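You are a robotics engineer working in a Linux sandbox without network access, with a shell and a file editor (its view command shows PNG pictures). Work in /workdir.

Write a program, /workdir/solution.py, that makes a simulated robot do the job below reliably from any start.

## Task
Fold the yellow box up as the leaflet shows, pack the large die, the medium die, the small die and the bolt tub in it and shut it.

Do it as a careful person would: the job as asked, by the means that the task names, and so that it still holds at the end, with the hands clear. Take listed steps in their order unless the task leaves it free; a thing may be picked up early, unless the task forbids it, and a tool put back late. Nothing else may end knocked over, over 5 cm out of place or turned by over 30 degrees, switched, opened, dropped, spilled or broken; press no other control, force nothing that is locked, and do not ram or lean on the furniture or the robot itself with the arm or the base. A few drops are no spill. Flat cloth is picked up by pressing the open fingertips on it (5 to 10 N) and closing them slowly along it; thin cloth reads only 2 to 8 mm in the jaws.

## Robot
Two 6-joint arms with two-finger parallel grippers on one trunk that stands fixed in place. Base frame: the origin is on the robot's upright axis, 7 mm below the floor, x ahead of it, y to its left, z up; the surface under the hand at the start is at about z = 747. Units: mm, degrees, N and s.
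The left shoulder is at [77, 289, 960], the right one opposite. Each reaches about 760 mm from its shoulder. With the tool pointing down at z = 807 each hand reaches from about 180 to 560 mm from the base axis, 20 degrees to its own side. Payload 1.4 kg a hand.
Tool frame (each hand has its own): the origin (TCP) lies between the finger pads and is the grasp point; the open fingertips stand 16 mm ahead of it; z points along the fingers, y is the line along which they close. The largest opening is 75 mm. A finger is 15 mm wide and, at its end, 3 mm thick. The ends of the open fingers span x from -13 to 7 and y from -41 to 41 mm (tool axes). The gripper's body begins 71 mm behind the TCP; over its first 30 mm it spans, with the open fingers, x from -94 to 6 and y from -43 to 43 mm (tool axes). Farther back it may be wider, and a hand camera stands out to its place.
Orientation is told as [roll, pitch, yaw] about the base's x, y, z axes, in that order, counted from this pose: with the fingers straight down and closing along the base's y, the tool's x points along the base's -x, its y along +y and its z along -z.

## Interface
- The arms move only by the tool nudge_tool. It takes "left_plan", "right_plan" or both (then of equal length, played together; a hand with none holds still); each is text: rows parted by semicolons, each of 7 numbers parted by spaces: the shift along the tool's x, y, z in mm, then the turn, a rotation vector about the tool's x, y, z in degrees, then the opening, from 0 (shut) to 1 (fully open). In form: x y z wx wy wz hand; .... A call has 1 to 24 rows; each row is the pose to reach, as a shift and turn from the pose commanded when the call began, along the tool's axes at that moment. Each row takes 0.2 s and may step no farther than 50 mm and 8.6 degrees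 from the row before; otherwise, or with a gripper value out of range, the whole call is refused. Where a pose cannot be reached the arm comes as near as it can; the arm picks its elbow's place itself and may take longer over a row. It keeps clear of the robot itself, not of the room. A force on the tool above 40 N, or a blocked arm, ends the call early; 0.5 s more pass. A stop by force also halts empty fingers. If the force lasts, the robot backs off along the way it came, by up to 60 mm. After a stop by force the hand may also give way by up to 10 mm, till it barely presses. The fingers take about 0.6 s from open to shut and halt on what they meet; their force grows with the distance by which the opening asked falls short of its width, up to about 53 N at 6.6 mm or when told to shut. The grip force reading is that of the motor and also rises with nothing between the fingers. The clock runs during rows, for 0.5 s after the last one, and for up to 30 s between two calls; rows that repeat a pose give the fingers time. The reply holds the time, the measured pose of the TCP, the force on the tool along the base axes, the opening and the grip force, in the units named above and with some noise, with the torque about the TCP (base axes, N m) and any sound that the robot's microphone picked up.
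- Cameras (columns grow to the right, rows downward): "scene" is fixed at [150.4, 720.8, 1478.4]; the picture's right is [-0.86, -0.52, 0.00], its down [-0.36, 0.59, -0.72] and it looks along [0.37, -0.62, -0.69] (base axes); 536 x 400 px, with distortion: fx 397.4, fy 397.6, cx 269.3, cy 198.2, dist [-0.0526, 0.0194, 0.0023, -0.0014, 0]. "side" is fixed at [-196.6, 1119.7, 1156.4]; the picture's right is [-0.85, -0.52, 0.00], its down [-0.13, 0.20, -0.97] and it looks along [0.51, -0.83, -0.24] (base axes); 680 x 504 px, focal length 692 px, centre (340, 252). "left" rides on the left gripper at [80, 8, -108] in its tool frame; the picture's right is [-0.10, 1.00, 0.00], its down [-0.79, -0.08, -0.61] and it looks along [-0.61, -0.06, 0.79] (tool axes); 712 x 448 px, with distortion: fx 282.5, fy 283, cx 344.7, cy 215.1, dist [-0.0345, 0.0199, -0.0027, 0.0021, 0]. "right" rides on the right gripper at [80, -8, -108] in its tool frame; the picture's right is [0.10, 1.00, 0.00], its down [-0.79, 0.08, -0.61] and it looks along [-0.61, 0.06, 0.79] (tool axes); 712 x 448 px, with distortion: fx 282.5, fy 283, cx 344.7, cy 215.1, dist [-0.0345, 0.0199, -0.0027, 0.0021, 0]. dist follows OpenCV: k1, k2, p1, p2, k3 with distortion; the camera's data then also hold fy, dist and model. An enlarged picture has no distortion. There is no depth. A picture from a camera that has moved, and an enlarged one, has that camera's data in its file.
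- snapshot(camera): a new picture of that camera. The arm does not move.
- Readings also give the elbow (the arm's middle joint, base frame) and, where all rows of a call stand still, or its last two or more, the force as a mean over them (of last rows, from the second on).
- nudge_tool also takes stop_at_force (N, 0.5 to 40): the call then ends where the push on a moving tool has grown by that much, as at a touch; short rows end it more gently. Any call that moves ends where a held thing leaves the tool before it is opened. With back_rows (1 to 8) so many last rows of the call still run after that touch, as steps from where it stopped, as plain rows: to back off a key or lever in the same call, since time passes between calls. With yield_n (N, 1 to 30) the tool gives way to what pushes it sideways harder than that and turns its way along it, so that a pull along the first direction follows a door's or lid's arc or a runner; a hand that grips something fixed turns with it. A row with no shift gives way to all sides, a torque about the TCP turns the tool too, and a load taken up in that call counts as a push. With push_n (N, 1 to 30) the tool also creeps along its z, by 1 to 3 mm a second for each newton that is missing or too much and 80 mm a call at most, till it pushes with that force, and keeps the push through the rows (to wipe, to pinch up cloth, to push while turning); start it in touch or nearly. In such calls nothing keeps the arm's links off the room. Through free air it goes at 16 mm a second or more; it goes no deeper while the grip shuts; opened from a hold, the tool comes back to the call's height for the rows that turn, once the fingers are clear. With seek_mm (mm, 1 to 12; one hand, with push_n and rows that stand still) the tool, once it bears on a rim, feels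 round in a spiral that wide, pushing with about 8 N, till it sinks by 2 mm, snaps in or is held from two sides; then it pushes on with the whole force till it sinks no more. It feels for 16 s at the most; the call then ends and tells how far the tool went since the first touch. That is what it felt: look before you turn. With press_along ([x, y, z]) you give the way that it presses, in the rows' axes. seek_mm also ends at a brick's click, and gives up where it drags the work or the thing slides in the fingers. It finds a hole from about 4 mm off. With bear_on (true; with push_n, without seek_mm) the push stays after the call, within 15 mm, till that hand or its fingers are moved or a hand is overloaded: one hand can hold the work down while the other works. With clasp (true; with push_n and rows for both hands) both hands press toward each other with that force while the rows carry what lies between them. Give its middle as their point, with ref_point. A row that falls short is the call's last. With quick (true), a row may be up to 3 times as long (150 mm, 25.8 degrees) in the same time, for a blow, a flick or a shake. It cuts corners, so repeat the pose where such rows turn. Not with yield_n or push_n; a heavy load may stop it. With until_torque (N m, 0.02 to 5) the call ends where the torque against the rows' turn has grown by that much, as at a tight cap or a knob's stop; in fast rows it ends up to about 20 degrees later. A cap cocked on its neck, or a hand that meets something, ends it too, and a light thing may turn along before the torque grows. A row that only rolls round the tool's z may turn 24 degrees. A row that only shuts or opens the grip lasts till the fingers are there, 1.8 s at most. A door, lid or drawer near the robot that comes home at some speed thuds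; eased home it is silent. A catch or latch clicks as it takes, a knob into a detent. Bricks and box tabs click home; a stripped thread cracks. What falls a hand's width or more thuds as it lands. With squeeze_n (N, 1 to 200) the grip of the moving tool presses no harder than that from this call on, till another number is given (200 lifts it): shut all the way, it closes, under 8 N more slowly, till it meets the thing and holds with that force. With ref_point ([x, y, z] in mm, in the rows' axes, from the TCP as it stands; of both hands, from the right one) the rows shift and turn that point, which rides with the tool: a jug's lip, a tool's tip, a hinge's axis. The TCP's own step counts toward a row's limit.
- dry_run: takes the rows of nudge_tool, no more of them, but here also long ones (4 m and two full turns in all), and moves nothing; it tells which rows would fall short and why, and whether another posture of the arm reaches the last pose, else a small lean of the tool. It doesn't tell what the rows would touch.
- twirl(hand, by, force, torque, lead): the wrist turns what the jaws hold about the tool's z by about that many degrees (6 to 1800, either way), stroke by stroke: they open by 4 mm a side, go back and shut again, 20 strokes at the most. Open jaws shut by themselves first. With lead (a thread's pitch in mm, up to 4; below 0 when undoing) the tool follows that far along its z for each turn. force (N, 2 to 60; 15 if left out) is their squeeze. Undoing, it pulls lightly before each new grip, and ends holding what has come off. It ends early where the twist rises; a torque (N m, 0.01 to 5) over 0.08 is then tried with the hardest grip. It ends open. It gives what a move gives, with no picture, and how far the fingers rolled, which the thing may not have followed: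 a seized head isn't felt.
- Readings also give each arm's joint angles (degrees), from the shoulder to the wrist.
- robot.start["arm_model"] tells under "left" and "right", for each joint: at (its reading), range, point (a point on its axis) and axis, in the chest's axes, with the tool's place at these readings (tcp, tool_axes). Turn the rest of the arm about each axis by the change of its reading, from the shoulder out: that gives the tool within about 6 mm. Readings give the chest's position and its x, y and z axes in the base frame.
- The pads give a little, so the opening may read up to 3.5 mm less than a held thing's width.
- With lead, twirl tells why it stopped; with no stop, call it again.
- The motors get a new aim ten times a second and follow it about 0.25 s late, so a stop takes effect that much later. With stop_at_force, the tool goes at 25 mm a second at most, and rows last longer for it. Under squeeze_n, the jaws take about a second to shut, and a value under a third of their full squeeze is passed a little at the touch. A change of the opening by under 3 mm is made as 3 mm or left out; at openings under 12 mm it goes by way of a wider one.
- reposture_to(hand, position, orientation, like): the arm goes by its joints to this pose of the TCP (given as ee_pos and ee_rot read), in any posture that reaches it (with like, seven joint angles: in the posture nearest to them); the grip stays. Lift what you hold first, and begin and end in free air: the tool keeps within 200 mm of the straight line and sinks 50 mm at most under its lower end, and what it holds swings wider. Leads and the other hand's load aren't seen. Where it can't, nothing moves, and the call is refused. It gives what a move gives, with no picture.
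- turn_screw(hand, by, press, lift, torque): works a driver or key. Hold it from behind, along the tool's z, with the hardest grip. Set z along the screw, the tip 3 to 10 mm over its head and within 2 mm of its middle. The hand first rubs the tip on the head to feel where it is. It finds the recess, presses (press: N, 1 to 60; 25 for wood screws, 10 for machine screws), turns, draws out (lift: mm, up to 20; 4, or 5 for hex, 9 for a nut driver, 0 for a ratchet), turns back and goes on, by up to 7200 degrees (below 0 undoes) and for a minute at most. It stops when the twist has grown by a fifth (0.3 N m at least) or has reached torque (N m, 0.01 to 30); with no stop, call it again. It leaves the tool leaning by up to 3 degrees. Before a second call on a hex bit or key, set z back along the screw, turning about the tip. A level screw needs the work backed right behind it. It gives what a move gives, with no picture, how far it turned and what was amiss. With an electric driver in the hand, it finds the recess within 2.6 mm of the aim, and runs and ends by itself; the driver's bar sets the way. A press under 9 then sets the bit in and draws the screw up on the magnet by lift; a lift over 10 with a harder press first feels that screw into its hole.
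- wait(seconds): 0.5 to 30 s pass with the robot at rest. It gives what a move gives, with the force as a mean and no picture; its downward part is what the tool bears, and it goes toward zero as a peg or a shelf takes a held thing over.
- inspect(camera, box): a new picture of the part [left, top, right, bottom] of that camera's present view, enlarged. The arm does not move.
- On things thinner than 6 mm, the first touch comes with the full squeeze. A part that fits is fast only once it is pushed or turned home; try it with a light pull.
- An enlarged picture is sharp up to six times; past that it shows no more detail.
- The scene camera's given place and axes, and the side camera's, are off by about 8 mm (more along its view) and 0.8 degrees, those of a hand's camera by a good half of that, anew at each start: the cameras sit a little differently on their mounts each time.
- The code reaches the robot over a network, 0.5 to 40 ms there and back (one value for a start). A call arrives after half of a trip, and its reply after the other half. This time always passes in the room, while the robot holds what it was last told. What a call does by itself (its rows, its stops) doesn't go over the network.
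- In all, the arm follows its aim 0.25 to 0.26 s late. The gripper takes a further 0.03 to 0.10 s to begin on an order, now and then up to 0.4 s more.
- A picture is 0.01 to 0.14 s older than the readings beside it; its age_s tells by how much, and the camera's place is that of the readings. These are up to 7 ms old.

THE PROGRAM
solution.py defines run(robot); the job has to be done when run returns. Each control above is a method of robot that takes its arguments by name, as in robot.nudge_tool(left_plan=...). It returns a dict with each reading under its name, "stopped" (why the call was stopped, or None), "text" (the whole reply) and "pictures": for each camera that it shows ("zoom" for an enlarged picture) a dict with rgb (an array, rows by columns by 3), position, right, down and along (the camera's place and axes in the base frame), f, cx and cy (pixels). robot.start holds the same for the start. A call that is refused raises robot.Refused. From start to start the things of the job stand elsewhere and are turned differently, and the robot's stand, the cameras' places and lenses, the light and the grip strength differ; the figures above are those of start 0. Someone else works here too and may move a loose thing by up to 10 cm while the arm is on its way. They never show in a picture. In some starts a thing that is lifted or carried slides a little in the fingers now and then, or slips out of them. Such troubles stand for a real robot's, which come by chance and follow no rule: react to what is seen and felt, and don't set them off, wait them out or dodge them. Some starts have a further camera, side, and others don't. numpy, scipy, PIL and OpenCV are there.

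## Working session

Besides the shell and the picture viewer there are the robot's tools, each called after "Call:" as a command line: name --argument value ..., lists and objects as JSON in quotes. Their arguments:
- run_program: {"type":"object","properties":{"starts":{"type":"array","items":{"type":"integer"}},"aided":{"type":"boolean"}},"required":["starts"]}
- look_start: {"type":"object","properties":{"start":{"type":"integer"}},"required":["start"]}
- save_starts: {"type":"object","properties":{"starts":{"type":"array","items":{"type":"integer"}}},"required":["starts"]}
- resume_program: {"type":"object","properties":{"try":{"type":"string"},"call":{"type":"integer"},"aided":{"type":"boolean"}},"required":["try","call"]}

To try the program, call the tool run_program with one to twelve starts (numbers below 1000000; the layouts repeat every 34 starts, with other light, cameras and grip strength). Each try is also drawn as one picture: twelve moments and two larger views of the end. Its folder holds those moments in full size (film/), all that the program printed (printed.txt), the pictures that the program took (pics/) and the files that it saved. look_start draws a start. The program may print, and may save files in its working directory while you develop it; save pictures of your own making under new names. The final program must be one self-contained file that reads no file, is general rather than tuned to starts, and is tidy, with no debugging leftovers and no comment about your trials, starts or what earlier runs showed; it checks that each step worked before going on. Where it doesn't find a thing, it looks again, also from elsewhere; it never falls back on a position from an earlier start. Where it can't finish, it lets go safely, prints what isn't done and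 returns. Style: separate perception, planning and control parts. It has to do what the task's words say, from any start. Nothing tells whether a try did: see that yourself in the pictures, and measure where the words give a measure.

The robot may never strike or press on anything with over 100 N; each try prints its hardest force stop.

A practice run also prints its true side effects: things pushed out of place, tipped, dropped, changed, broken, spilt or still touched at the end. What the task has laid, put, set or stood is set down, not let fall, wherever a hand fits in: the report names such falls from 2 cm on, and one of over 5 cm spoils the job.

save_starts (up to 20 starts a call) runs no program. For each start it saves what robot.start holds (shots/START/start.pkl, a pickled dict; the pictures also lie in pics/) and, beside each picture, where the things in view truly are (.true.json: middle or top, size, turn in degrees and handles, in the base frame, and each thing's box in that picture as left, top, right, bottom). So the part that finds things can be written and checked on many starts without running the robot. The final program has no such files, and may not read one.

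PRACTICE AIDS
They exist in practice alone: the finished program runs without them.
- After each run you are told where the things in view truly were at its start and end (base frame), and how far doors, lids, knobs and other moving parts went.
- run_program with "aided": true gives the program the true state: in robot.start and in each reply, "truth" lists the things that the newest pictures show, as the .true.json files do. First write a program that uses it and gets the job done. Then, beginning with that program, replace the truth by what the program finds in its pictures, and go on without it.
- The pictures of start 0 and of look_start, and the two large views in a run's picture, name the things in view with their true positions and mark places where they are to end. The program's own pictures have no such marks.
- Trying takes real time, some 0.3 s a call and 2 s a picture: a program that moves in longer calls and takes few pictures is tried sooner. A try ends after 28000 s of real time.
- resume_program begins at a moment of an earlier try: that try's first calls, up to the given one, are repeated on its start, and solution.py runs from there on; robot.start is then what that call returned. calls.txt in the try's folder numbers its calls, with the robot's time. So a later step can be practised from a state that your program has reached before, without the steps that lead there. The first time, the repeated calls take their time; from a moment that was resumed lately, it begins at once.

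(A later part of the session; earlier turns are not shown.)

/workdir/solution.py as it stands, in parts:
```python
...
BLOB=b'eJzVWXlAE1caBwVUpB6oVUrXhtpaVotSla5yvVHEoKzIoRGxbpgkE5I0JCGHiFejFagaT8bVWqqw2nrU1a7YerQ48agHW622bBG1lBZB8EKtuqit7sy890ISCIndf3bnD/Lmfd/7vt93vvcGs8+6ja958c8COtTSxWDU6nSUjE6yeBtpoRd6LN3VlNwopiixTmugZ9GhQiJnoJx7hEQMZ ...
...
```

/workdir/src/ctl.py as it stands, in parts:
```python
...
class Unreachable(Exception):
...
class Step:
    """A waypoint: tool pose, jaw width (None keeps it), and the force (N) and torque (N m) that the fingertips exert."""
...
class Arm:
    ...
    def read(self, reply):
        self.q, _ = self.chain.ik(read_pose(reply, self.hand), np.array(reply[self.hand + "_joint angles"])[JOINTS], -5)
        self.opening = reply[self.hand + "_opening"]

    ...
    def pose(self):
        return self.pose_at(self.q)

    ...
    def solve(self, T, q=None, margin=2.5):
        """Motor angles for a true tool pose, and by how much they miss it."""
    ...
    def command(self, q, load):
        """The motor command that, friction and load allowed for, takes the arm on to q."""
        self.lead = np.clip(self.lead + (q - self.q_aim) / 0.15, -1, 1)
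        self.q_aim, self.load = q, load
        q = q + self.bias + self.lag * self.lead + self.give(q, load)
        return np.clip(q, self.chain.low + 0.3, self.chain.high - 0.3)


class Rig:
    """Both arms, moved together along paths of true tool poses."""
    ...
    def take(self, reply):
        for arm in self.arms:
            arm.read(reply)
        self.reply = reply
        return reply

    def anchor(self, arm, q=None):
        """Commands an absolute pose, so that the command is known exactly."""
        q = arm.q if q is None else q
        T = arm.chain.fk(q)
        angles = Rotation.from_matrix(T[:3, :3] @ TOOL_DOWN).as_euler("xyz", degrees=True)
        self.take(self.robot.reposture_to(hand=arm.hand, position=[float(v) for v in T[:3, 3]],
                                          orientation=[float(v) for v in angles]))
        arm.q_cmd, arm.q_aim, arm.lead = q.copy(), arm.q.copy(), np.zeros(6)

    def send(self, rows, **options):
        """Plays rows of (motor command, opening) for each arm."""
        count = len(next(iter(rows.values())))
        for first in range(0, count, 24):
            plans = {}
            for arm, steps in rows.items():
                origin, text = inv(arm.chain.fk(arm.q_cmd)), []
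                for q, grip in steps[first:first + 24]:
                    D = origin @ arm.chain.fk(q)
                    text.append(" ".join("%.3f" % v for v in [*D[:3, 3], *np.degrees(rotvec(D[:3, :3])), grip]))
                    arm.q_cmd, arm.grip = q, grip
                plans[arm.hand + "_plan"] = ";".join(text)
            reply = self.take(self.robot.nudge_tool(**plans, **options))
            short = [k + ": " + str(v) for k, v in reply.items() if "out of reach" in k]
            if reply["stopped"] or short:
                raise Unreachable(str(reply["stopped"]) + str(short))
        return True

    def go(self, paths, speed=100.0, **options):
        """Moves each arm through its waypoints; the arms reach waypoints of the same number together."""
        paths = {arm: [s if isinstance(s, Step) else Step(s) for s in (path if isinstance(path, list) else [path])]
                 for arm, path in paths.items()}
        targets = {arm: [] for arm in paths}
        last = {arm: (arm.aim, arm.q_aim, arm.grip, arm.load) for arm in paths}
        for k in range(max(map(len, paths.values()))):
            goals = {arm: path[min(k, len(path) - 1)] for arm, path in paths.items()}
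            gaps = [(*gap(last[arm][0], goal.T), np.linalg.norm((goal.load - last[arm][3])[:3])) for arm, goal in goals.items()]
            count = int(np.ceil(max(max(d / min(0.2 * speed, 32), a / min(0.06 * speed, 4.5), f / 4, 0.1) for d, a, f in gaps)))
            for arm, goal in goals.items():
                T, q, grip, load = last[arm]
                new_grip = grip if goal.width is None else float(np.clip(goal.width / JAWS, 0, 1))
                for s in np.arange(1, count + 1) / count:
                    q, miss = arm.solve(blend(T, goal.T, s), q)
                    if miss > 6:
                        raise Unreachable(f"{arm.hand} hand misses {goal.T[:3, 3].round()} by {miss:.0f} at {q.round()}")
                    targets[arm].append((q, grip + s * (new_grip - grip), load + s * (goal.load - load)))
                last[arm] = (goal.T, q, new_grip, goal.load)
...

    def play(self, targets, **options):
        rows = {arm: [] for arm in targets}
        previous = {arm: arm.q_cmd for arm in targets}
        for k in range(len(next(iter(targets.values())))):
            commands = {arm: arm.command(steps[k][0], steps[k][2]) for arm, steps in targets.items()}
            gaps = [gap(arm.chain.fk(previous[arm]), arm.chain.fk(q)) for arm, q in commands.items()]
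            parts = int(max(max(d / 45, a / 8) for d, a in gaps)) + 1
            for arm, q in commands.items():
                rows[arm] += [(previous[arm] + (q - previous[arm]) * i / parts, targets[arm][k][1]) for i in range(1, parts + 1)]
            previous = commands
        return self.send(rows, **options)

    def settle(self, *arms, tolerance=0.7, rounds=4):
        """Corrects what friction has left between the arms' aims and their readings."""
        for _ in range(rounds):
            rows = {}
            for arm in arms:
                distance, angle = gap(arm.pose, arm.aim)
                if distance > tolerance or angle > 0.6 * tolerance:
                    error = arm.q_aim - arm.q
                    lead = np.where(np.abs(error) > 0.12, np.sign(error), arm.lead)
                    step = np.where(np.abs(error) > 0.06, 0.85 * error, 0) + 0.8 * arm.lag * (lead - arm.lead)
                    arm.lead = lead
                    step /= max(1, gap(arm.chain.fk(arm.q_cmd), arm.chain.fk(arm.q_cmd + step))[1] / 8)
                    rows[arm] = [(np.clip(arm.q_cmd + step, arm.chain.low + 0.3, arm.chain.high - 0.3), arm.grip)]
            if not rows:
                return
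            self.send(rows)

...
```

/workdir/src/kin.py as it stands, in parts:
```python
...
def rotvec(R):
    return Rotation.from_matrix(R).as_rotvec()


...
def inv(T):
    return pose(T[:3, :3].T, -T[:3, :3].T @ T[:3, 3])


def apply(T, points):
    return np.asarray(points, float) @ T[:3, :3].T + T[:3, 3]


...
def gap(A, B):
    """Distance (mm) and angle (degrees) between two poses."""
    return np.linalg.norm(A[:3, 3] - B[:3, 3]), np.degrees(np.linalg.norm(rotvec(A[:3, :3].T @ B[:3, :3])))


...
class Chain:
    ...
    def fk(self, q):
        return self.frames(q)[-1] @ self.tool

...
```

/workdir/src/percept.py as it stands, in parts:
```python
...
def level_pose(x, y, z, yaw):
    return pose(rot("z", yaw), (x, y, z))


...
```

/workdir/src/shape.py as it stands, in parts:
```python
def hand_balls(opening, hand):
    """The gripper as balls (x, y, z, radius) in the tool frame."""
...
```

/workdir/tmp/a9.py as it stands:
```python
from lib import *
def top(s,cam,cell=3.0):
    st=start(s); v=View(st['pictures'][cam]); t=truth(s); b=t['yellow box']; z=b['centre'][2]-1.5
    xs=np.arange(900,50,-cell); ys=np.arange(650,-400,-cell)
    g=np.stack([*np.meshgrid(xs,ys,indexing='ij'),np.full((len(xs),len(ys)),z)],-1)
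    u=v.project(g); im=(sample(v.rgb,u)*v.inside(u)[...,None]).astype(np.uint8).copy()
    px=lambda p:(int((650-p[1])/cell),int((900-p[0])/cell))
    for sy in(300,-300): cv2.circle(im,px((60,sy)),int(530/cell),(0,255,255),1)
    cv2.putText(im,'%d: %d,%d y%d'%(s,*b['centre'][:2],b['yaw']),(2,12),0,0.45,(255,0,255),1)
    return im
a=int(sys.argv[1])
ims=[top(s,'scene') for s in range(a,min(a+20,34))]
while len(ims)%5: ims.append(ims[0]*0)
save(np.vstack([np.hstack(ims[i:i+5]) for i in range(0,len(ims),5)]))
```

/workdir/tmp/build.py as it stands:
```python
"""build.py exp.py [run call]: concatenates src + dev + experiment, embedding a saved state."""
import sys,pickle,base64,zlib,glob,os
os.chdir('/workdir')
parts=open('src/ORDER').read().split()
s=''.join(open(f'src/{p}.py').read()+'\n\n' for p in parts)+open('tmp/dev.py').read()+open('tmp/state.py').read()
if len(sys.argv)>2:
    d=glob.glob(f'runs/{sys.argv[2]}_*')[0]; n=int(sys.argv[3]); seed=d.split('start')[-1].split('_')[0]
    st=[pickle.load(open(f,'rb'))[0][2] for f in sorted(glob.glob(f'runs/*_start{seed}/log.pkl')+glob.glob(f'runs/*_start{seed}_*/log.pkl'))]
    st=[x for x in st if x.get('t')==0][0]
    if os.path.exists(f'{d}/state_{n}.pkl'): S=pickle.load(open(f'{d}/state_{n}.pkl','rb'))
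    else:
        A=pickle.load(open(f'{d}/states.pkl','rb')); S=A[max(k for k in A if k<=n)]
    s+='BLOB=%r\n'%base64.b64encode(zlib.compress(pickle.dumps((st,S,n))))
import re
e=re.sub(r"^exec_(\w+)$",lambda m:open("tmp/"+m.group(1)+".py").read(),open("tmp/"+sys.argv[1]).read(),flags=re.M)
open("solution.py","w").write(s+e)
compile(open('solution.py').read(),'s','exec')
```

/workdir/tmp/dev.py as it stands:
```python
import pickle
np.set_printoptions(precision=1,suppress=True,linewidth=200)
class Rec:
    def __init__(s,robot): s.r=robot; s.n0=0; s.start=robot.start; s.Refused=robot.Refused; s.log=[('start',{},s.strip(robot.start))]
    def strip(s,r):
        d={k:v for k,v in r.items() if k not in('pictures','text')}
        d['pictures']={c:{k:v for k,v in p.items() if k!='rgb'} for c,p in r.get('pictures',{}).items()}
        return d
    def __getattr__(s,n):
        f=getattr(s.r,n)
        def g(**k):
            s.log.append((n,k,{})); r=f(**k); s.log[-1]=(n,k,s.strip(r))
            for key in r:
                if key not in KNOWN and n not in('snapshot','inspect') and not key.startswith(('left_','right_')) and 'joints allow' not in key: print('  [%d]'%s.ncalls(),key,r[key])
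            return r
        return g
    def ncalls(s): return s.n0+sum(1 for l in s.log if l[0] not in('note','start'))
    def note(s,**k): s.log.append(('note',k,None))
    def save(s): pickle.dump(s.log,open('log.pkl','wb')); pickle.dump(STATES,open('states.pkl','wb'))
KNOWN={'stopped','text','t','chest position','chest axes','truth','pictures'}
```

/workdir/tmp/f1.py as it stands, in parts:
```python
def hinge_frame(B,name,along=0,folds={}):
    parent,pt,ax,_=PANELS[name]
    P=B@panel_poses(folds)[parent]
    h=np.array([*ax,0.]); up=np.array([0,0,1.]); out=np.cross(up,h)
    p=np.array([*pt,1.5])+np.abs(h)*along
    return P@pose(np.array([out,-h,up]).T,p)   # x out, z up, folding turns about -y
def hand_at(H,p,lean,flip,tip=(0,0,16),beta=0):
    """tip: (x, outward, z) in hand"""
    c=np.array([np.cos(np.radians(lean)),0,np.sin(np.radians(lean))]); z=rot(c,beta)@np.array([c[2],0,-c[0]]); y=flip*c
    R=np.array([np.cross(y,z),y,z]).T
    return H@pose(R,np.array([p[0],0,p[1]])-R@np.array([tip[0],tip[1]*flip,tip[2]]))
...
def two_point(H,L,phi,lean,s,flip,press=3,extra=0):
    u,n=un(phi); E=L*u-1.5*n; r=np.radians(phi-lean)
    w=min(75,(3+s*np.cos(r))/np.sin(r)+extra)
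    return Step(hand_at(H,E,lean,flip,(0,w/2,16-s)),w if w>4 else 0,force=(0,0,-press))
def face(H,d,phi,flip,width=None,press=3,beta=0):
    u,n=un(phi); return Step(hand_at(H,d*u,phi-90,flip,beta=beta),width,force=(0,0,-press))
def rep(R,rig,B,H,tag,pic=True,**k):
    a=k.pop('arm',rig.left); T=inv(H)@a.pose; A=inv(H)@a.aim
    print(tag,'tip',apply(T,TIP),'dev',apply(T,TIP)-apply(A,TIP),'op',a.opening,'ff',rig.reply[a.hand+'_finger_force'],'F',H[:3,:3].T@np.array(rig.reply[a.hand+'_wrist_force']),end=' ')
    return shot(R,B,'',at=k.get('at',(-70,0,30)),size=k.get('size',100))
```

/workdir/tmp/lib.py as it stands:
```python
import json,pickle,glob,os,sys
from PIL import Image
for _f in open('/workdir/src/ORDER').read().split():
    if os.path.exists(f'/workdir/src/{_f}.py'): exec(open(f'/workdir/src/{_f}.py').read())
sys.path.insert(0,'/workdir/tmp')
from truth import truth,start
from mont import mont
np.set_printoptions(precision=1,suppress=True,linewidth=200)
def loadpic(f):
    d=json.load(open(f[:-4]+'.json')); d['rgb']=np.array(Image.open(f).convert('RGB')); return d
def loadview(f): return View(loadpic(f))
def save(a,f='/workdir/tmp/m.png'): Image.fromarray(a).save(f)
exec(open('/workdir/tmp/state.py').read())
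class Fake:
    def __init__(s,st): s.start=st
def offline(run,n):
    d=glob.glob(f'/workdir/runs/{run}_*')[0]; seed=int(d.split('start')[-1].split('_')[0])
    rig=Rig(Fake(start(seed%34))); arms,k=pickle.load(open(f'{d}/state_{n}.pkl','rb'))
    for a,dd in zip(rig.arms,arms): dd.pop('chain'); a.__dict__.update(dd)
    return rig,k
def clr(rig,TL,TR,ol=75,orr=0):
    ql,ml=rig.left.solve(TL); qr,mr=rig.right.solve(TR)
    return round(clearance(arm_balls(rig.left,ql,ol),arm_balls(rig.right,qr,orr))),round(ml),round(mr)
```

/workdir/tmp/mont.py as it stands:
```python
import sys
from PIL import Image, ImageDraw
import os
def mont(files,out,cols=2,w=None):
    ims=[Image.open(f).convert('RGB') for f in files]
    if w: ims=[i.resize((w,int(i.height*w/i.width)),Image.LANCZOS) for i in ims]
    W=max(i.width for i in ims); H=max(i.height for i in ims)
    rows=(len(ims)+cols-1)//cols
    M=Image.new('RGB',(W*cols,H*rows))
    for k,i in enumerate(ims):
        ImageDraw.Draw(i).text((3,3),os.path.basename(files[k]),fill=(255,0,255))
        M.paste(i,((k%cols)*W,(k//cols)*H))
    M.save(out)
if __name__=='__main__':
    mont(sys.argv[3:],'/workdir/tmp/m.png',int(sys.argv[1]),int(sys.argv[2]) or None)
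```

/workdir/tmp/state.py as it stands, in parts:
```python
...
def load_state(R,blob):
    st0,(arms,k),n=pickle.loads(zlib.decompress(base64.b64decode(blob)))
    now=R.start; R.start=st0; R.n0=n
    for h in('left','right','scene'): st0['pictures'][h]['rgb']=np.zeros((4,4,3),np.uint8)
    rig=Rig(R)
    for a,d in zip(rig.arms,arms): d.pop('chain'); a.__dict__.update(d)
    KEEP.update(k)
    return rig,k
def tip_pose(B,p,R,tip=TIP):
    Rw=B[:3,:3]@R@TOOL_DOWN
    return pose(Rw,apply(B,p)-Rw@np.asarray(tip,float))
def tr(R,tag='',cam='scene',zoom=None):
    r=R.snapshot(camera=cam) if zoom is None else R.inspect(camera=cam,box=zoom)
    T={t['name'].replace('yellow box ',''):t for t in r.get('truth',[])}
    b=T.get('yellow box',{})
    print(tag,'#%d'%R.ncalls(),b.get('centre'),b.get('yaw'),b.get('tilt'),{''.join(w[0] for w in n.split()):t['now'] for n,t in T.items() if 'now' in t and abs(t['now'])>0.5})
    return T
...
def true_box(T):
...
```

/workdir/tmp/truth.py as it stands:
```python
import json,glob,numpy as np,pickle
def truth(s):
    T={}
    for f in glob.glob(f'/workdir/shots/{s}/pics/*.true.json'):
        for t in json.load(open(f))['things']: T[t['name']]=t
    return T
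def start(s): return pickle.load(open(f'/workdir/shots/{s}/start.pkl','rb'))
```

Call:
resume_program --try "027_start10" --call 102 --aided true

```text
start 10: the program crashed; ended at 179 s after 18 calls; force stops 0; side effects: die box left side is still touched; picture: runs/031_start10/film.png
truly, at the start (base frame, mm): yellow box middle [433.0, 79.0, 733.0], turned 8.0 degrees; large die middle [606.0, -165.0, 748.0], turned -45.0 degrees; yellow box inside top [433.0, 81.0, 734.0], turned 8.0 degrees; medium die middle [403.0, -212.0, 746.0], turned 47.0 degrees; small die middle [490.0, -215.0, 745.0], turned 85.0 degrees; bolt tub middle [366.0, -135.0, 747.0], turned 47.0 degrees; yellow box left side middle [324.0, 64.0, 733.0], turned to 0.0 degrees (shut 90.0, open 0.0); yellow box left front ear middle [337.0, -32.0, 733.0], turned to -0.0 degrees (shut 90.0, open 0.0); yellow box left back ear middle [311.0, 159.0, 733.0], turned to 0.0 degrees (shut 90.0, open 0.0); yellow box front wall middle [446.0, -15.0, 733.0], turned to -0.0 degrees (shut 90.0, open 0.0); yellow box wall top middle [450.0, -43.0, 733.0], turned to -0.0 degrees (shut 90.0, open 0.0); yellow box back wall middle [420.0, 174.0, 733.0], turned to -0.0 degrees (shut 90.0, open 0.0); yellow box inner wall middle [454.0, -69.0, 733.0], turned to 0.0 degrees (shut 90.0, open 0.0); yellow box left lid wing middle [309.0, 253.0, 733.0], turned to 0.0 degrees (shut 90.0, open 0.0); yellow box lid middle [408.0, 264.0, 733.0], turned to -0.0 degrees (shut 90.0, open 0.0); yellow box right side middle [543.0, 94.0, 733.0], turned to 0.0 degrees (shut 90.0, open 0.0)
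truly, at the end (base frame, mm): yellow box middle [441.0, 81.0, 733.0], turned 8.0 degrees; large die middle [606.0, -165.0, 748.0], turned -45.0 degrees; yellow box inside top [440.0, 83.0, 734.0], turned 8.0 degrees; medium die middle [403.0, -212.0, 746.0], turned 47.0 degrees; small die middle [490.0, -215.0, 745.0], turned 85.0 degrees; bolt tub middle [366.0, -135.0, 747.0], turned 47.0 degrees; yellow box left side middle [348.0, 68.0, 756.0], turned to 74.4 degrees (shut 90.0, open 0.0); yellow box left back ear middle [335.0, 162.0, 756.0], turned to 0.0 degrees (shut 90.0, open 0.0); yellow box left front ear middle [362.0, -29.0, 756.0], turned to -0.0 degrees (shut 90.0, open 0.0); yellow box back wall middle [427.0, 176.0, 733.0], turned to -0.0 degrees (shut 90.0, open 0.0); yellow box front wall middle [454.0, -14.0, 733.0], turned to 0.1 degrees (shut 90.0, open 0.0); yellow box wall top middle [458.0, -41.0, 733.0], turned to -0.0 degrees (shut 90.0, open 0.0); yellow box inner wall middle [462.0, -68.0, 733.0], turned to -0.0 degrees (shut 90.0, open 0.0); yellow box left lid wing middle [315.0, 254.0, 733.0], turned to 0.0 degrees (shut 90.0, open 0.0); yellow box lid middle [414.0, 265.0, 733.0], turned to 0.0 degrees (shut 90.0, open 0.0); yellow box right side middle [550.0, 97.0, 733.0], turned to 0.1 degrees (shut 90.0, open 0.0)
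truly, parts that move: yellow box left side turns from 90 (shut) to 0 (open) degrees: 0 at the start, 0 to 74.4 on the way, 74.4 at the end; yellow box left front ear turns from 90 (shut) to 0 (open) degrees: -0 at the start, -0 to -0 on the way, -0 at the end; yellow box left back ear turns from 90 (shut) to 0 (open) degrees: 0 at the start, 0 to 0 on the way, 0 at the end; yellow box front wall turns from 90 (shut) to 0 (open) degrees: -0 at the start, -0 to 0.1 on the way, 0.1 at the end; yellow box wall top turns from 90 (shut) to 0 (open) degrees: -0 at the start, -0 to -0 on the way, -0 at the end; yellow box back wall turns from 90 (shut) to 0 (open) degrees: -0 at the start, -0 to -0 on the way, -0 at the end; yellow box inner wall turns from 90 (shut) to 0 (open) degrees: 0 at the start, 0 to 0 on the way, -0 at the end; yellow box left lid wing turns from 90 (shut) to 0 (open) degrees: 0 at the start, 0 to 0 on the way, 0 at the end
 #104 [436.0, 82.0, 733.0] 8.0 0 {'ls': 21.1}
down tip [32.3 -2.8  3. ] dev [ 4.3 -2.8  1.5] op 59.6 ff 0.0 F [-0.5  0.8  6.9]  #111 [436.0, 82.0, 733.0] 8.0 0 {'ls': 21.1}
touch tip [27.7 -3.7  2.8] dev [ 4.9 -3.7  1.2] op 45.5 ff 0.1 F [ 4.8 -3.   4.5]  #113 [433.0, 80.0, 733.0] 8.0 0 {'ls': 21.1}
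40 tip [32.6 -3.1 15.3] dev [ 5.6 -3.1 -0.1] op 23.7 ff 10.1 F [ 1.  -0.1  1.1]  #115 [434.0, 80.0, 733.0] 8.0 0 {'ls': 34.6}
60 tip [26.1 -3.8 26.5] dev [ 6.6 -3.8 -0.2] op 12.9 ff 11.8 F [ 2.2 -0.2 -0.3]  #117 [434.0, 80.0, 733.0] 8.0 0 {'ls': 52.4}
75 tip [18.  -4.  31.4] dev [ 7.6 -4.  -0.4] op 8.1 ff 11.6 F [ 6.  -3.2  4.3]  #119 [435.0, 80.0, 733.0] 8.0 0 {'ls': 66.8}
  [120] stopped in row 4 (left hand) the held thing left the tool; the commanded pose is now the measured one
Traceback (most recent call last):
  File "solution.py", line 687, in run
    rig.go({L:[two_point(H,48.2,p,0,s,f) for p in np.linspace(a,b,7)]},30); rep(R,rig,B,H,b)
    ~~~~~~^^^^^^^^^^^^^^^^^^^^^^^^^^^^^^^^^^^^^^^^^^^^^^^^^^^^^^^^^^^^^^^^
  File "solution.py", line 497, in go
    return self.play(targets, **options)
           ~~~~~~~~~^^^^^^^^^^^^^^^^^^^^
  File "solution.py", line 509, in play
    return self.send(rows, **options)
           ~~~~~~~~~^^^^^^^^^^^^^^^^^
  File "solution.py", line 612, in _send2
    r=_send(self,*a,**k)
  File "solution.py", line 475, in send
    raise Unreachable(str(reply["stopped"]) + str(short))
<run_path>.Unreachable: stopped in row 4 (left hand): the held thing left the tool; the commanded pose is now the measured one[]
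```

```bash
cd /workdir; python3 - <<'E'
s=open('src/ctl.py').read()
a=s.index('    def send(self'); b=s.index('    def go(')
s=s[:a]+'''    def send(self, rows, **options):
        """Plays rows of (motor command, opening) for each arm. The jaws' slip alarm is passed over."""
        rows = {arm: list(steps) for arm, steps in rows.items()}
        while any(rows.values()):
            origins = {arm: arm.chain.fk(arm.q_cmd) for arm in rows}
            plans, played = {arm: [] for arm in rows}, []
            previous = {arm: arm.q_cmd for arm in rows}
            for k in range(len(next(iter(rows.values())))):
                gaps = [gap(arm.chain.fk(previous[arm]), arm.chain.fk(steps[k][0])) for arm, steps in rows.items()]
                parts = int(max(max(d / 45, a / 8) for d, a in gaps)) + 1
                if len(played) + parts > 24:
                    break
                played += [k] * parts
                for arm, steps in rows.items():
                    for i in range(1, parts + 1):
                        D = inv(origins[arm]) @ arm.chain.fk(previous[arm] + (steps[k][0] - previous[arm]) * i / parts)
                        numbers = [*D[:3, 3], *np.degrees(rotvec(D[:3, :3])), steps[k][1]]
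                        plans[arm].append(" ".join("%.3f" % v for v in numbers))
                    previous[arm] = steps[k][0]
            reply = self.take(self.robot.nudge_tool(**{arm.hand + "_plan": ";".join(p) for arm, p in plans.items()}, **options))
            short = [k + ": " + str(v) for k, v in reply.items() if "out of reach" in k]
            stopped = reply["stopped"] or ""
            row = re.search(r"row (\\d+)", stopped)
            last = played[min(int(row.group(1)), len(played)) - 1] if row else played[-1]
            for arm, steps in rows.items():
                arm.q_cmd, arm.grip = steps[last]
                if stopped or short:
                    arm.q_cmd, arm.anchored = arm.q.copy(), False
            if short or (stopped and "left the tool" not in stopped):
                for arm in rows:
                    arm.q_aim, arm.load = arm.q.copy(), np.zeros(6)
                raise Unreachable(stopped + str(short))
            rows = {arm: steps[last + (not stopped):] for arm, steps in rows.items()}
        return True

'''+s[b:]
a=s.index('    def play(self'); b=s.index('    def settle(')
s=s[:a]+'''    def play(self, targets, **options):
        return self.send({arm: [(arm.command(q, load), grip) for q, grip, load in steps] for arm, steps in targets.items()}, **options)

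'''+s[b:]
s=s.replace("arm.q_cmd, arm.q_aim, arm.lead = q.copy(), arm.q.copy(), np.zeros(6)","arm.q_cmd, arm.q_aim, arm.lead, arm.anchored = q.copy(), arm.q.copy(), np.zeros(6), True")
s="import re\n\n"+s
open('src/ctl.py','w').write(s)
E
cat > tmp/e5.py <<'E'
exec_f1
def run(robot):
    R=Rec(robot)
    try:
        rig,k=load_state(R,BLOB); B=k['B']; M=k['M']; L,Rr=rig.arms
        rig.go({Rr:[pose(p=(0,0,60))@Rr.aim,tip_pose(B,(-30,-220,150),np.eye(3))]},120)
        T=tr(R); B=M@true_box(T); KEEP['B']=B; phi0=T['left side']['now']
        H=hinge_frame(B,'near_side'); f=-1
        rig.go({L:[Step(hand_at(H,(-2,40),0,f,(0,-30,16)),60)]},80,squeeze_n=200); rig.settle(L)
        rig.go({L:[Step(hand_at(H,(-2,1.5),0,f,(0,-30,16)),60,force=(0,0,-2))]},40)
        s=48.2*np.sin(np.radians(phi0))-3
        rig.go({L:two_point(H,48.2,phi0,0,s,f)},30)
        rig.go({L:[two_point(H,48.2,p,0,s,f) for p in np.linspace(24,90,23)]},30); rep(R,rig,B,H,90)
        rig.go({L:face(H,48-s,90,f,0)},30); rep(R,rig,B,H,90)
        rig.go({L:face(H,48-s,90,f,75,0)},30); T=rep(R,rig,B,H,'open')
        rig.take(R.wait(seconds=20)); T=rep(R,rig,B,H,'open')
        B=M@true_box(T); H=hinge_frame(B,'near_side'); phi0=T['left side']['now']
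        rig.go({L:face(H,30,90,f,75,0)},30)
        rig.go({L:face(H,20,phi0+10,f,75,0)},60);  rep(R,rig,B,H,'around')
        rig.go({L:face(H,20,phi0+10,f,0,0)},60);  rep(R,rig,B,H,'shut')
        for top in (90,105,120):
            rig.go({L:[face(H,20,p,f,0) for p in np.linspace(top-15,top,4)]},60);  rep(R,rig,B,H,top)
    finally: R.save()
E
python3 tmp/build.py e5.py 027 102
```

```text
(no output)
```

Call:
resume_program --try "027_start10" --call 102 --aided true

```text
start 10: the program ran to its end; ended at 211 s after 28 calls; force stops 0; side effects: die box left side is still touched; picture: runs/032_start10/film.png
truly, at the start (base frame, mm): yellow box middle [433.0, 79.0, 733.0], turned 8.0 degrees; large die middle [606.0, -165.0, 748.0], turned -45.0 degrees; yellow box inside top [433.0, 81.0, 734.0], turned 8.0 degrees; medium die middle [403.0, -212.0, 746.0], turned 47.0 degrees; small die middle [490.0, -215.0, 745.0], turned 85.0 degrees; bolt tub middle [366.0, -135.0, 747.0], turned 47.0 degrees; yellow box left side middle [324.0, 64.0, 733.0], turned to 0.0 degrees (shut 90.0, open 0.0); yellow box left front ear middle [337.0, -32.0, 733.0], turned to -0.0 degrees (shut 90.0, open 0.0); yellow box left back ear middle [311.0, 159.0, 733.0], turned to 0.0 degrees (shut 90.0, open 0.0); yellow box front wall middle [446.0, -15.0, 733.0], turned to -0.0 degrees (shut 90.0, open 0.0); yellow box wall top middle [450.0, -43.0, 733.0], turned to -0.0 degrees (shut 90.0, open 0.0); yellow box back wall middle [420.0, 174.0, 733.0], turned to -0.0 degrees (shut 90.0, open 0.0); yellow box inner wall middle [454.0, -69.0, 733.0], turned to 0.0 degrees (shut 90.0, open 0.0); yellow box left lid wing middle [309.0, 253.0,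 733.0], turned to 0.0 degrees (shut 90.0, open 0.0); yellow box lid middle [408.0, 264.0, 733.0], turned to -0.0 degrees (shut 90.0, open 0.0); yellow box right side middle [543.0, 94.0, 733.0], turned to 0.0 degrees (shut 90.0, open 0.0)
truly, at the end (base frame, mm): yellow box middle [456.0, 86.0, 733.0], turned 9.0 degrees; large die middle [606.0, -165.0, 748.0], turned -45.0 degrees; yellow box inside top [456.0, 87.0, 734.0], turned 9.0 degrees; medium die middle [403.0, -212.0, 746.0], turned 47.0 degrees; small die middle [490.0, -215.0, 745.0], turned 85.0 degrees; bolt tub middle [366.0, -135.0, 747.0], turned 47.0 degrees; yellow box left side middle [382.0, 74.0, 754.0], turned to 118.8 degrees (shut 90.0, open 0.0); yellow box left back ear middle [367.0, 168.0, 754.0], turned to 0.0 degrees (shut 90.0, open 0.0); yellow box left front ear middle [398.0, -22.0, 754.0], turned to -0.0 degrees (shut 90.0, open 0.0); yellow box front wall middle [471.0, -9.0, 733.0], turned to 0.2 degrees (shut 90.0, open 0.0); yellow box back wall middle [441.0, 180.0, 733.0], turned to 0.1 degrees (shut 90.0, open 0.0); yellow box wall top middle [476.0, -36.0, 733.0], turned to -0.0 degrees (shut 90.0, open 0.0); yellow box inner wall middle [480.0, -63.0, 733.0], turned to -0.0 degrees (shut 90.0, open 0.0); yellow box right side middle [566.0, 103.0, 733.0], turned to 0.4 degrees (shut 90.0, open 0.0); yellow box left lid wing middle [328.0, 257.0, 733.0], turned to 0.0 degrees (shut 90.0, open 0.0); yellow box lid middle [427.0, 270.0, 733.0], turned to 0.0 degrees (shut 90.0, open 0.0)
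truly, parts that move: yellow box left side turns from 90 (shut) to 0 (open) degrees: 0 at the start, 0 to 118.8 on the way, 118.8 at the end; yellow box left front ear turns from 90 (shut) to 0 (open) degrees: -0 at the start, -0 to -0 on the way, -0 at the end; yellow box left back ear turns from 90 (shut) to 0 (open) degrees: 0 at the start, 0 to 0 on the way, 0 at the end; yellow box front wall turns from 90 (shut) to 0 (open) degrees: -0 at the start, -0 to 0.2 on the way, 0.2 at the end; yellow box wall top turns from 90 (shut) to 0 (open) degrees: -0 at the start, -0 to -0 on the way, -0 at the end; yellow box back wall turns from 90 (shut) to 0 (open) degrees: -0 at the start, -0.1 to 0.1 on the way, 0.1 at the end; yellow box inner wall turns from 90 (shut) to 0 (open) degrees: 0 at the start, 0 to 0 on the way, -0 at the end; yellow box left lid wing turns from 90 (shut) to 0 (open) degrees: 0 at the start, 0 to 0 on the way, 0 at the end
 #104 [436.0, 82.0, 733.0] 8.0 0 {'ls': 21.1}
90 tip [-1.6 -6.4 34.4] dev [-1.6 -6.4  0.6] op 2.2 ff 22.3 F [ 4.  -4.2  3.4]  #113 [440.0, 83.0, 733.0] 8.0 0 {'ls': 87.8}
90 tip [-2.4 -6.  34.5] dev [-2.4 -6.   0.9] op 2.2 ff 22.5 F [ 2.8 -2.6  4.2]  #115 [440.0, 83.0, 733.0] 8.0 0 {'ls': 88.1}
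open tip [-1.9 -7.2 33.3] dev [-1.9 -7.2 -0.4] op 74.7 ff 0.0 F [ 3.9 -3.5  1.2]  #117 [453.0, 86.0, 733.0] 9.0 0 {'ls': 45.1}
open tip [-1.9 -7.2 33.3] dev [-1.9 -7.2 -0.4] op 74.7 ff 0.0 F [ 3.9 -3.3  1.2]  #119 [453.0, 86.0, 733.0] 9.0 0 {'ls': 45.1}
around tip [17.  -6.2 23.3] dev [ 5.6 -6.2  6.9] op 74.7 ff 0.0 F [ 4.  -0.3 10.4]  #122 [453.0, 86.0, 733.0] 9.0 0 {'ls': 44.9}
shut tip [11.5 -1.4 17.6] dev [ 0.1 -1.4  1.2] op 2.2 ff 56.0 F [ 0.5 -1.1  1.5]  #124 [454.0, 86.0, 733.0] 9.0 0 {'ls': 53.6}
90 tip [-1.5 -0.9 20.3] dev [-1.5 -0.9  0.3] op 2.2 ff 56.3 F [ 4.3 -1.5  3.8]  #126 [456.0, 86.0, 733.0] 9.0 0 {'ls': 88.8}
105 tip [-6.5 -0.6 19.7] dev [-1.3 -0.6  0.3] op 2.2 ff 56.1 F [ 4.8 -3.3  3.4]  #128 [456.0, 86.0, 733.0] 9.0 0 {'ls': 104.1}
120 tip [-12.   -0.6  18.4] dev [-2.  -0.5  1.1] op 2.2 ff 55.9 F [ 6.9 -4.3  4.9]  #130 [456.0, 86.0, 733.0] 9.0 0 {'ls': 118.7}
```

```bash
cd /workdir/tmp; cat >> lib.py <<'E'
def offline(run,n):
    d=glob.glob(f'/workdir/runs/{run}_*')[0]; seed=int(d.split('start')[-1].split('_')[0])
    rig=Rig(Fake(start(seed%34)))
    if os.path.exists(f'{d}/state_{n}.pkl'): arms,k=pickle.load(open(f'{d}/state_{n}.pkl','rb'))
    else:
        A=pickle.load(open(f'{d}/states.pkl','rb')); arms,k=A[max(j for j in A if j<=n)]
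    for a,dd in zip(rig.arms,arms): dd.pop('chain'); a.__dict__.update(dd)
    return rig,k
exec(open('/workdir/tmp/f1.py').read())
E
cat > b1.py <<'E'
from lib import *
rig,k=offline('032',130); L=rig.left; B=level_pose(456,86,731.5,9)
print(L.chain.low,L.chain.high)
H=hinge_frame(B,'near_side')
for f in(-1,1):
  for beta in(-50,-40,-30,-15,0,15,30,40,50):
    q=L.q_aim.copy(); out=''
    if f==1: q[5]-=180*np.sign(q[5])
    for phi in(70,90,110,130,140,150,160):
        T=face(H,25,phi,f,beta=beta).T
        for _ in range(2): q,m=L.solve(T,q)
        b=hand_balls(0,'left'); z=(apply(T,b[:,:3])[:,2]-b[:,3])[16:].min()-731.5
        out+=' %d:%3.0f/%3.0f'%(phi,m,z)
    print(f,beta,out,q.round())
E
python3 b1.py
```

```text
[-148.  -88.   21.  -88.    2. -118.] [173. 118. 175.  88. 178. 118.]
-1 -50  70:139/ -4 90:185/  6 110:248/ -4 130:283/-16 140:301/-21 150:319/-27 160:336/-32 [ 41. 116.  24.  86.  93. -76.]
-1 -40  70: 20/ 16 90:108/ 28 110:197/ 16 130:273/  0 140:294/ -8 150:315/-16 160:335/-24 [ 37. 116.  24.  86.  86. -75.]
-1 -30  70:  0/ 35 90:  0/ 48 110:180/ 35 130:255/ 16 140:284/  5 150:308/ -6 160:331/-17 [ 34. 116.  24.  86.  79. -74.]
-1 -15  70:  0/ 62 90:  0/ 77 110: 39/ 62 130:197/ 38 140:265/ 24 150:292/  9 160:317/ -8 [ 29. 116.  24.  86.  68. -73.]
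-1 0  70:  0/ 85 90:  0/102 110:  0/ 85 130:163/ 57 140:211/ 40 150:270/ 21 160:296/  1 [ 25. 116.  24.  86.  58. -72.]
-1 15  70:  0/ 84 90:  0/100 110:  0/ 84 130: 29/ 56 140:173/ 39 150:232/ 20 160:270/  0 [ 20. 116.  24.  86.  47. -72.]
-1 30  70:  0/ 77 90:  0/ 87 110:  0/ 77 130:  0/ 50 140: 46/ 34 150:185/ 16 160:238/ -2 [ 16. 116.  24.  86.  36. -71.]
-1 40  70:  0/ 60 90:  0/ 62 110:  0/ 55 130:  0/ 39 140:  0/ 28 150:119/ 12 160:209/ -5 [ 13. 115.  24.  86.  29. -69.]
-1 50  70:  0/ 35 90:  0/ 36 110:  0/ 30 130:  0/ 19 140:  0/ 11 150:  0/  3 160:145/ -8 [ 11. 106.  24.  86.  22. -68.]
1 -50  70:193/ 30 90:178/ 36 110:258/ 35 130:311/ 29 140:321/ 22 150:335/  7 160:348/ -8 [ 32. 116.  24.  86. 101. 104.]
1 -40  70:196/ 55 90:124/ 62 110:191/ 60 130:293/ 44 140:308/ 29 150:323/ 12 160:339/ -5 [ 28. 116.  24.  86.  94. 105.]
1 -30  70:166/ 77 90:113/ 87 110: 90/ 77 130:224/ 50 140:283/ 34 150:309/ 16 160:326/ -2 [ 25. 116.  24.  86.  87. 105.]
1 -15  70:124/ 84 90: 85/100 110: 46/ 84 130:169/ 56 140:224/ 39 150:284/ 20 160:303/  0 [ 21. 116.  24.  86.  76. 104.]
1 0  70: 86/ 85 90: 60/102 110: 30/ 85 130: 41/ 57 140:172/ 40 150:241/ 21 160:276/  1 [ 16. 116.  24.  86.  66. 103.]
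1 15  70: 54/ 62 90: 41/ 77 110: 19/ 62 130:  0/ 38 140: 46/ 24 150:178/  9 160:244/ -8 [ 13. 116.  24.  86.  54. 103.]
1 30  70: 32/ 35 90: 28/ 48 110: 14/ 35 130:  0/ 16 140:  0/  5 150: 48/ -6 160:185/-17 [  9. 103.  24.  86.  43. 102.]
1 40  70: 22/ 16 90: 24/ 28 110: 15/ 16 130:  0/  0 140:  0/ -8 150:  0/-16 160: 78/-24 [  7.  88.  52.  86.  35. 102.]
1 50  70: 19/ -4 90: 27/  6 110: 23/ -4 130:  7/-16 140:  0/-21 150:  0/-27 160:  8/-32 [  6.  83.  68.  86.  26. 104.]
```

```bash
cd /workdir; cat > tmp/e6.py <<'E'
exec_f1
def run(robot):
    R=Rec(robot)
    try:
        rig,k=load_state(R,BLOB); B=k['B']; M=k['M']; L,Rr=rig.arms; f=-1
        T=tr(R); B=M@true_box(T); H=hinge_frame(B,'near_side')
        rig.go({L:[face(H,20,p,f,0) for p in np.linspace(120,66,6)]},80)
        rig.go({L:face(H,20,66,f,30,0)},60); T=rep(R,rig,B,H,'open')
        B=M@true_box(T); H=hinge_frame(B,'near_side',10); KEEP['B']=B; p0=T['left side']['now']
        rig.go({L:[face(H,30,p0+10,f,30,0,beta=20),face(H,25,p0+10,f,30,0,beta=48)]},80); rig.settle(L)
        rig.go({L:face(H,25,p0+10,f,0,0,beta=48)},60);  rep(R,rig,B,H,'shut')
        for top in (135,149):
            rig.go({L:[face(H,25,p,f,0,beta=48) for p in np.linspace(p0+10,top,10)]},80);  T=rep(R,rig,B,H,top)
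            p0=.6*(T['left side']['now']-12)
            rig.go({L:[face(H,25,p,f,0,beta=48) for p in np.linspace(top,p0,10)]},80)
            rig.go({L:face(H,25,p0,f,30,0,beta=48)},60); T=rep(R,rig,B,H,'open')
            rig.go({L:face(H,25,p0,f,0,0,beta=48)},60)
        rig.go({L:[face(H,25,p,f,0,beta=48) for p in np.linspace(p0+10,top,10)]},80);  T=rep(R,rig,B,H,top)
        rig.take(R.wait(seconds=30)); rep(R,rig,B,H,'30s')
        rig.go({L:[face(H,25,p,f,0,beta=48) for p in np.linspace(top,p0,10)]},80)
        rig.go({L:face(H,25,p0,f,40,0,beta=48)},60); T=rep(R,rig,B,H,'open')
        rig.take(R.wait(seconds=30)); rep(R,rig,B,H,'30s')
    finally: R.save()
E
python3 tmp/build.py e6.py 032 130
```

```text
(no output)
```

Call:
resume_program --try "032_start10" --call 130 --aided true

```text
start 10: the program ran to its end; ended at 317 s after 32 calls; force stops 0; side effects: none; picture: runs/033_start10/film.png
truly, at the start (base frame, mm): yellow box middle [433.0, 79.0, 733.0], turned 8.0 degrees; large die middle [606.0, -165.0, 748.0], turned -45.0 degrees; yellow box inside top [433.0, 81.0, 734.0], turned 8.0 degrees; medium die middle [403.0, -212.0, 746.0], turned 47.0 degrees; small die middle [490.0, -215.0, 745.0], turned 85.0 degrees; bolt tub middle [366.0, -135.0, 747.0], turned 47.0 degrees; yellow box left side middle [324.0, 64.0, 733.0], turned to 0.0 degrees (shut 90.0, open 0.0); yellow box left front ear middle [337.0, -32.0, 733.0], turned to -0.0 degrees (shut 90.0, open 0.0); yellow box left back ear middle [311.0, 159.0, 733.0], turned to 0.0 degrees (shut 90.0, open 0.0); yellow box front wall middle [446.0, -15.0, 733.0], turned to -0.0 degrees (shut 90.0, open 0.0); yellow box wall top middle [450.0, -43.0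, 733.0], turned to -0.0 degrees (shut 90.0, open 0.0); yellow box back wall middle [420.0, 174.0, 733.0], turned to -0.0 degrees (shut 90.0, open 0.0); yellow box inner wall middle [454.0, -69.0, 733.0], turned to 0.0 degrees (shut 90.0, open 0.0); yellow box left lid wing middle [309.0, 253.0, 733.0], turned to 0.0 degrees (shut 90.0, open 0.0); yellow box lid middle [408.0, 264.0, 733.0], turned to -0.0 degrees (shut 90.0, open 0.0); yellow box right side middle [543.0, 94.0, 733.0], turned to 0.0 degrees (shut 90.0, open 0.0)
truly, at the end (base frame, mm): yellow box middle [453.0, 91.0, 733.0], turned 10.0 degrees; large die middle [606.0, -165.0, 748.0], turned -45.0 degrees; yellow box inside top [453.0, 93.0, 734.0], turned 10.0 degrees; medium die middle [403.0, -212.0, 746.0], turned 47.0 degrees; small die middle [490.0, -215.0, 745.0], turned 85.0 degrees; bolt tub middle [366.0, -135.0, 747.0], turned 47.0 degrees; yellow box left side middle [363.0, 76.0, 756.0], turned to 79.2 degrees (shut 90.0, open 0.0); yellow box left back ear middle [343.0, 169.0, 755.0], turned to -10.7 degrees (shut 90.0, open 0.0); yellow box left front ear middle [374.0, -20.0, 755.0], turned to -10.4 degrees (shut 90.0, open 0.0); yellow box back wall middle [437.0, 186.0, 733.0], turned to 0.0 degrees (shut 90.0, open 0.0); yellow box front wall middle [469.0, -3.0, 733.0], turned to 0.0 degrees (shut 90.0, open 0.0); yellow box left lid wing middle [323.0, 261.0, 733.0], turned to 0.0 degrees (shut 90.0, open 0.0); yellow box wall top middle [474.0, -30.0, 733.0], turned to 0.0 degrees (shut 90.0, open 0.0); yellow box inner wall middle [478.0, -57.0, 733.0], turned to -0.0 degrees (shut 90.0, open 0.0); yellow box lid middle [422.0, 275.0, 733.0], turned to -0.0 degrees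 (shut 90.0, open 0.0); yellow box right side middle [562.0, 110.0, 733.0], turned to 1.1 degrees (shut 90.0, open 0.0)
truly, parts that move: yellow box left side turns from 90 (shut) to 0 (open) degrees: 0 at the start, 0 to 146.1 on the way, 79.2 at the end; yellow box left front ear turns from 90 (shut) to 0 (open) degrees: -0 at the start, -23 to -0 on the way, -10.4 at the end; yellow box left back ear turns from 90 (shut) to 0 (open) degrees: 0 at the start, -23.4 to 0 on the way, -10.7 at the end; yellow box front wall turns from 90 (shut) to 0 (open) degrees: -0 at the start, -0 to 0.3 on the way, 0 at the end; yellow box wall top turns from 90 (shut) to 0 (open) degrees: -0 at the start, -0 to -0 on the way, 0 at the end; yellow box back wall turns from 90 (shut) to 0 (open) degrees: -0 at the start, -0.2 to 1.3 on the way, 0 at the end; yellow box inner wall turns from 90 (shut) to 0 (open) degrees: 0 at the start, 0 to 0 on the way, -0 at the end; yellow box left lid wing turns from 90 (shut) to 0 (open) degrees: 0 at the start, 0 to 0 on the way, 0 at the end
 #131 [456.0, 86.0, 733.0] 9.0 0 {'ls': 118.8}
open tip [ 7.1  0.5 20.8] dev [-1.   0.5  2.6] op 30.0 ff 0.1 F [-1.5  2.  -0.4]  #134 [455.0, 89.0, 733.0] 10.0 0 {'ls': 62.0}
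shut tip [ 8.9  0.9 24.9] dev [1.2 0.9 1.2] op 2.2 ff 55.2 F [-2.5  1.3  0.5]  #141 [455.0, 88.0, 733.0] 10.0 0 {'ls': 72.3}
135 tip [-16.   -1.3  15.7] dev [ 1.7 -1.3 -1.9] op 2.2 ff 56.3 F [ 6.6 -0.6  3.4]  #143 [457.0, 88.0, 733.0] 9.0 0 {'ls': 134.9, 'lfe': -0.6}
open tip [ 8.6 -4.4 21.5] dev [ 1.6 -4.4 -2.5] op 30.0 ff 0.0 F [-1.3 -0.3  0.9]  #146 [454.0, 92.0, 733.0] 10.0 0 {'ls': 71.1, 'lbe': -0.6, 'lfe': -0.7}
149 tip [-28.    2.2  16.2] dev [-6.6  2.2  3.3] op 2.6 ff 56.3 F [ 6.4 -0.6  7.4]  #149 [469.0, 86.0, 735.0] 10.0 1 {'ls': 142.6, 'lbe': -9.4, 'lfe': -9.4, 'rs': 1.3}
open tip [ 7.1 -3.3 22. ] dev [ 2.1 -3.3 -2.5] op 30.0 ff 0.0 F [-1.6 -0.1 -2.3]  #152 [454.0, 92.0, 733.0] 10.0 0 {'ls': 78.6, 'lbe': -2.0, 'lfe': -1.8, 'rs': 1.2}
149 tip [-26.2   1.8  14.9] dev [-4.8  1.8  2. ] op 2.6 ff 56.3 F [ 7.2 -0.7  7.5]  #155 [467.0, 86.0, 734.0] 10.0 1 {'ls': 143.2, 'lbe': -10.9, 'lfe': -10.7, 'rs': 1.1}
30s tip [-26.    0.7  12.9] dev [-4.6  0.7  0. ] op 2.2 ff 55.8 F [ 5.6 -0.1  5.3]  #157 [466.0, 87.0, 734.0] 10.0 1 {'ls': 146.1, 'lbe': -23.4, 'bw': 1.3, 'lfe': -23.0, 'rs': 1.1}
open tip [ 7.6 -4.2 21.6] dev [ 2.5 -4.2 -2.9] op 40.0 ff 0.2 F [-0.7 -0.2 -2.9]  #160 [453.0, 91.0, 733.0] 10.0 0 {'ls': 79.2, 'lbe': -10.7, 'lfe': -10.4, 'rs': 1.1}
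30s tip [ 7.6 -4.2 21.6] dev [ 2.6 -4.2 -2.9] op 40.0 ff 0.0 F [-1.6 -0.6 -3.5]  #162 [453.0, 91.0, 733.0] 10.0 0 {'ls': 79.2, 'lbe': -10.7, 'lfe': -10.4, 'rs': 1.1}
```

```bash
cd /workdir
cd tmp; python3 a9.py 0; cp m.png m0.png; python3 a9.py 20; python3 -c "
from PIL import Image; print(Image.open('/workdir/tmp/m0.png').size)"
```

```text
(1750, 1136)
```

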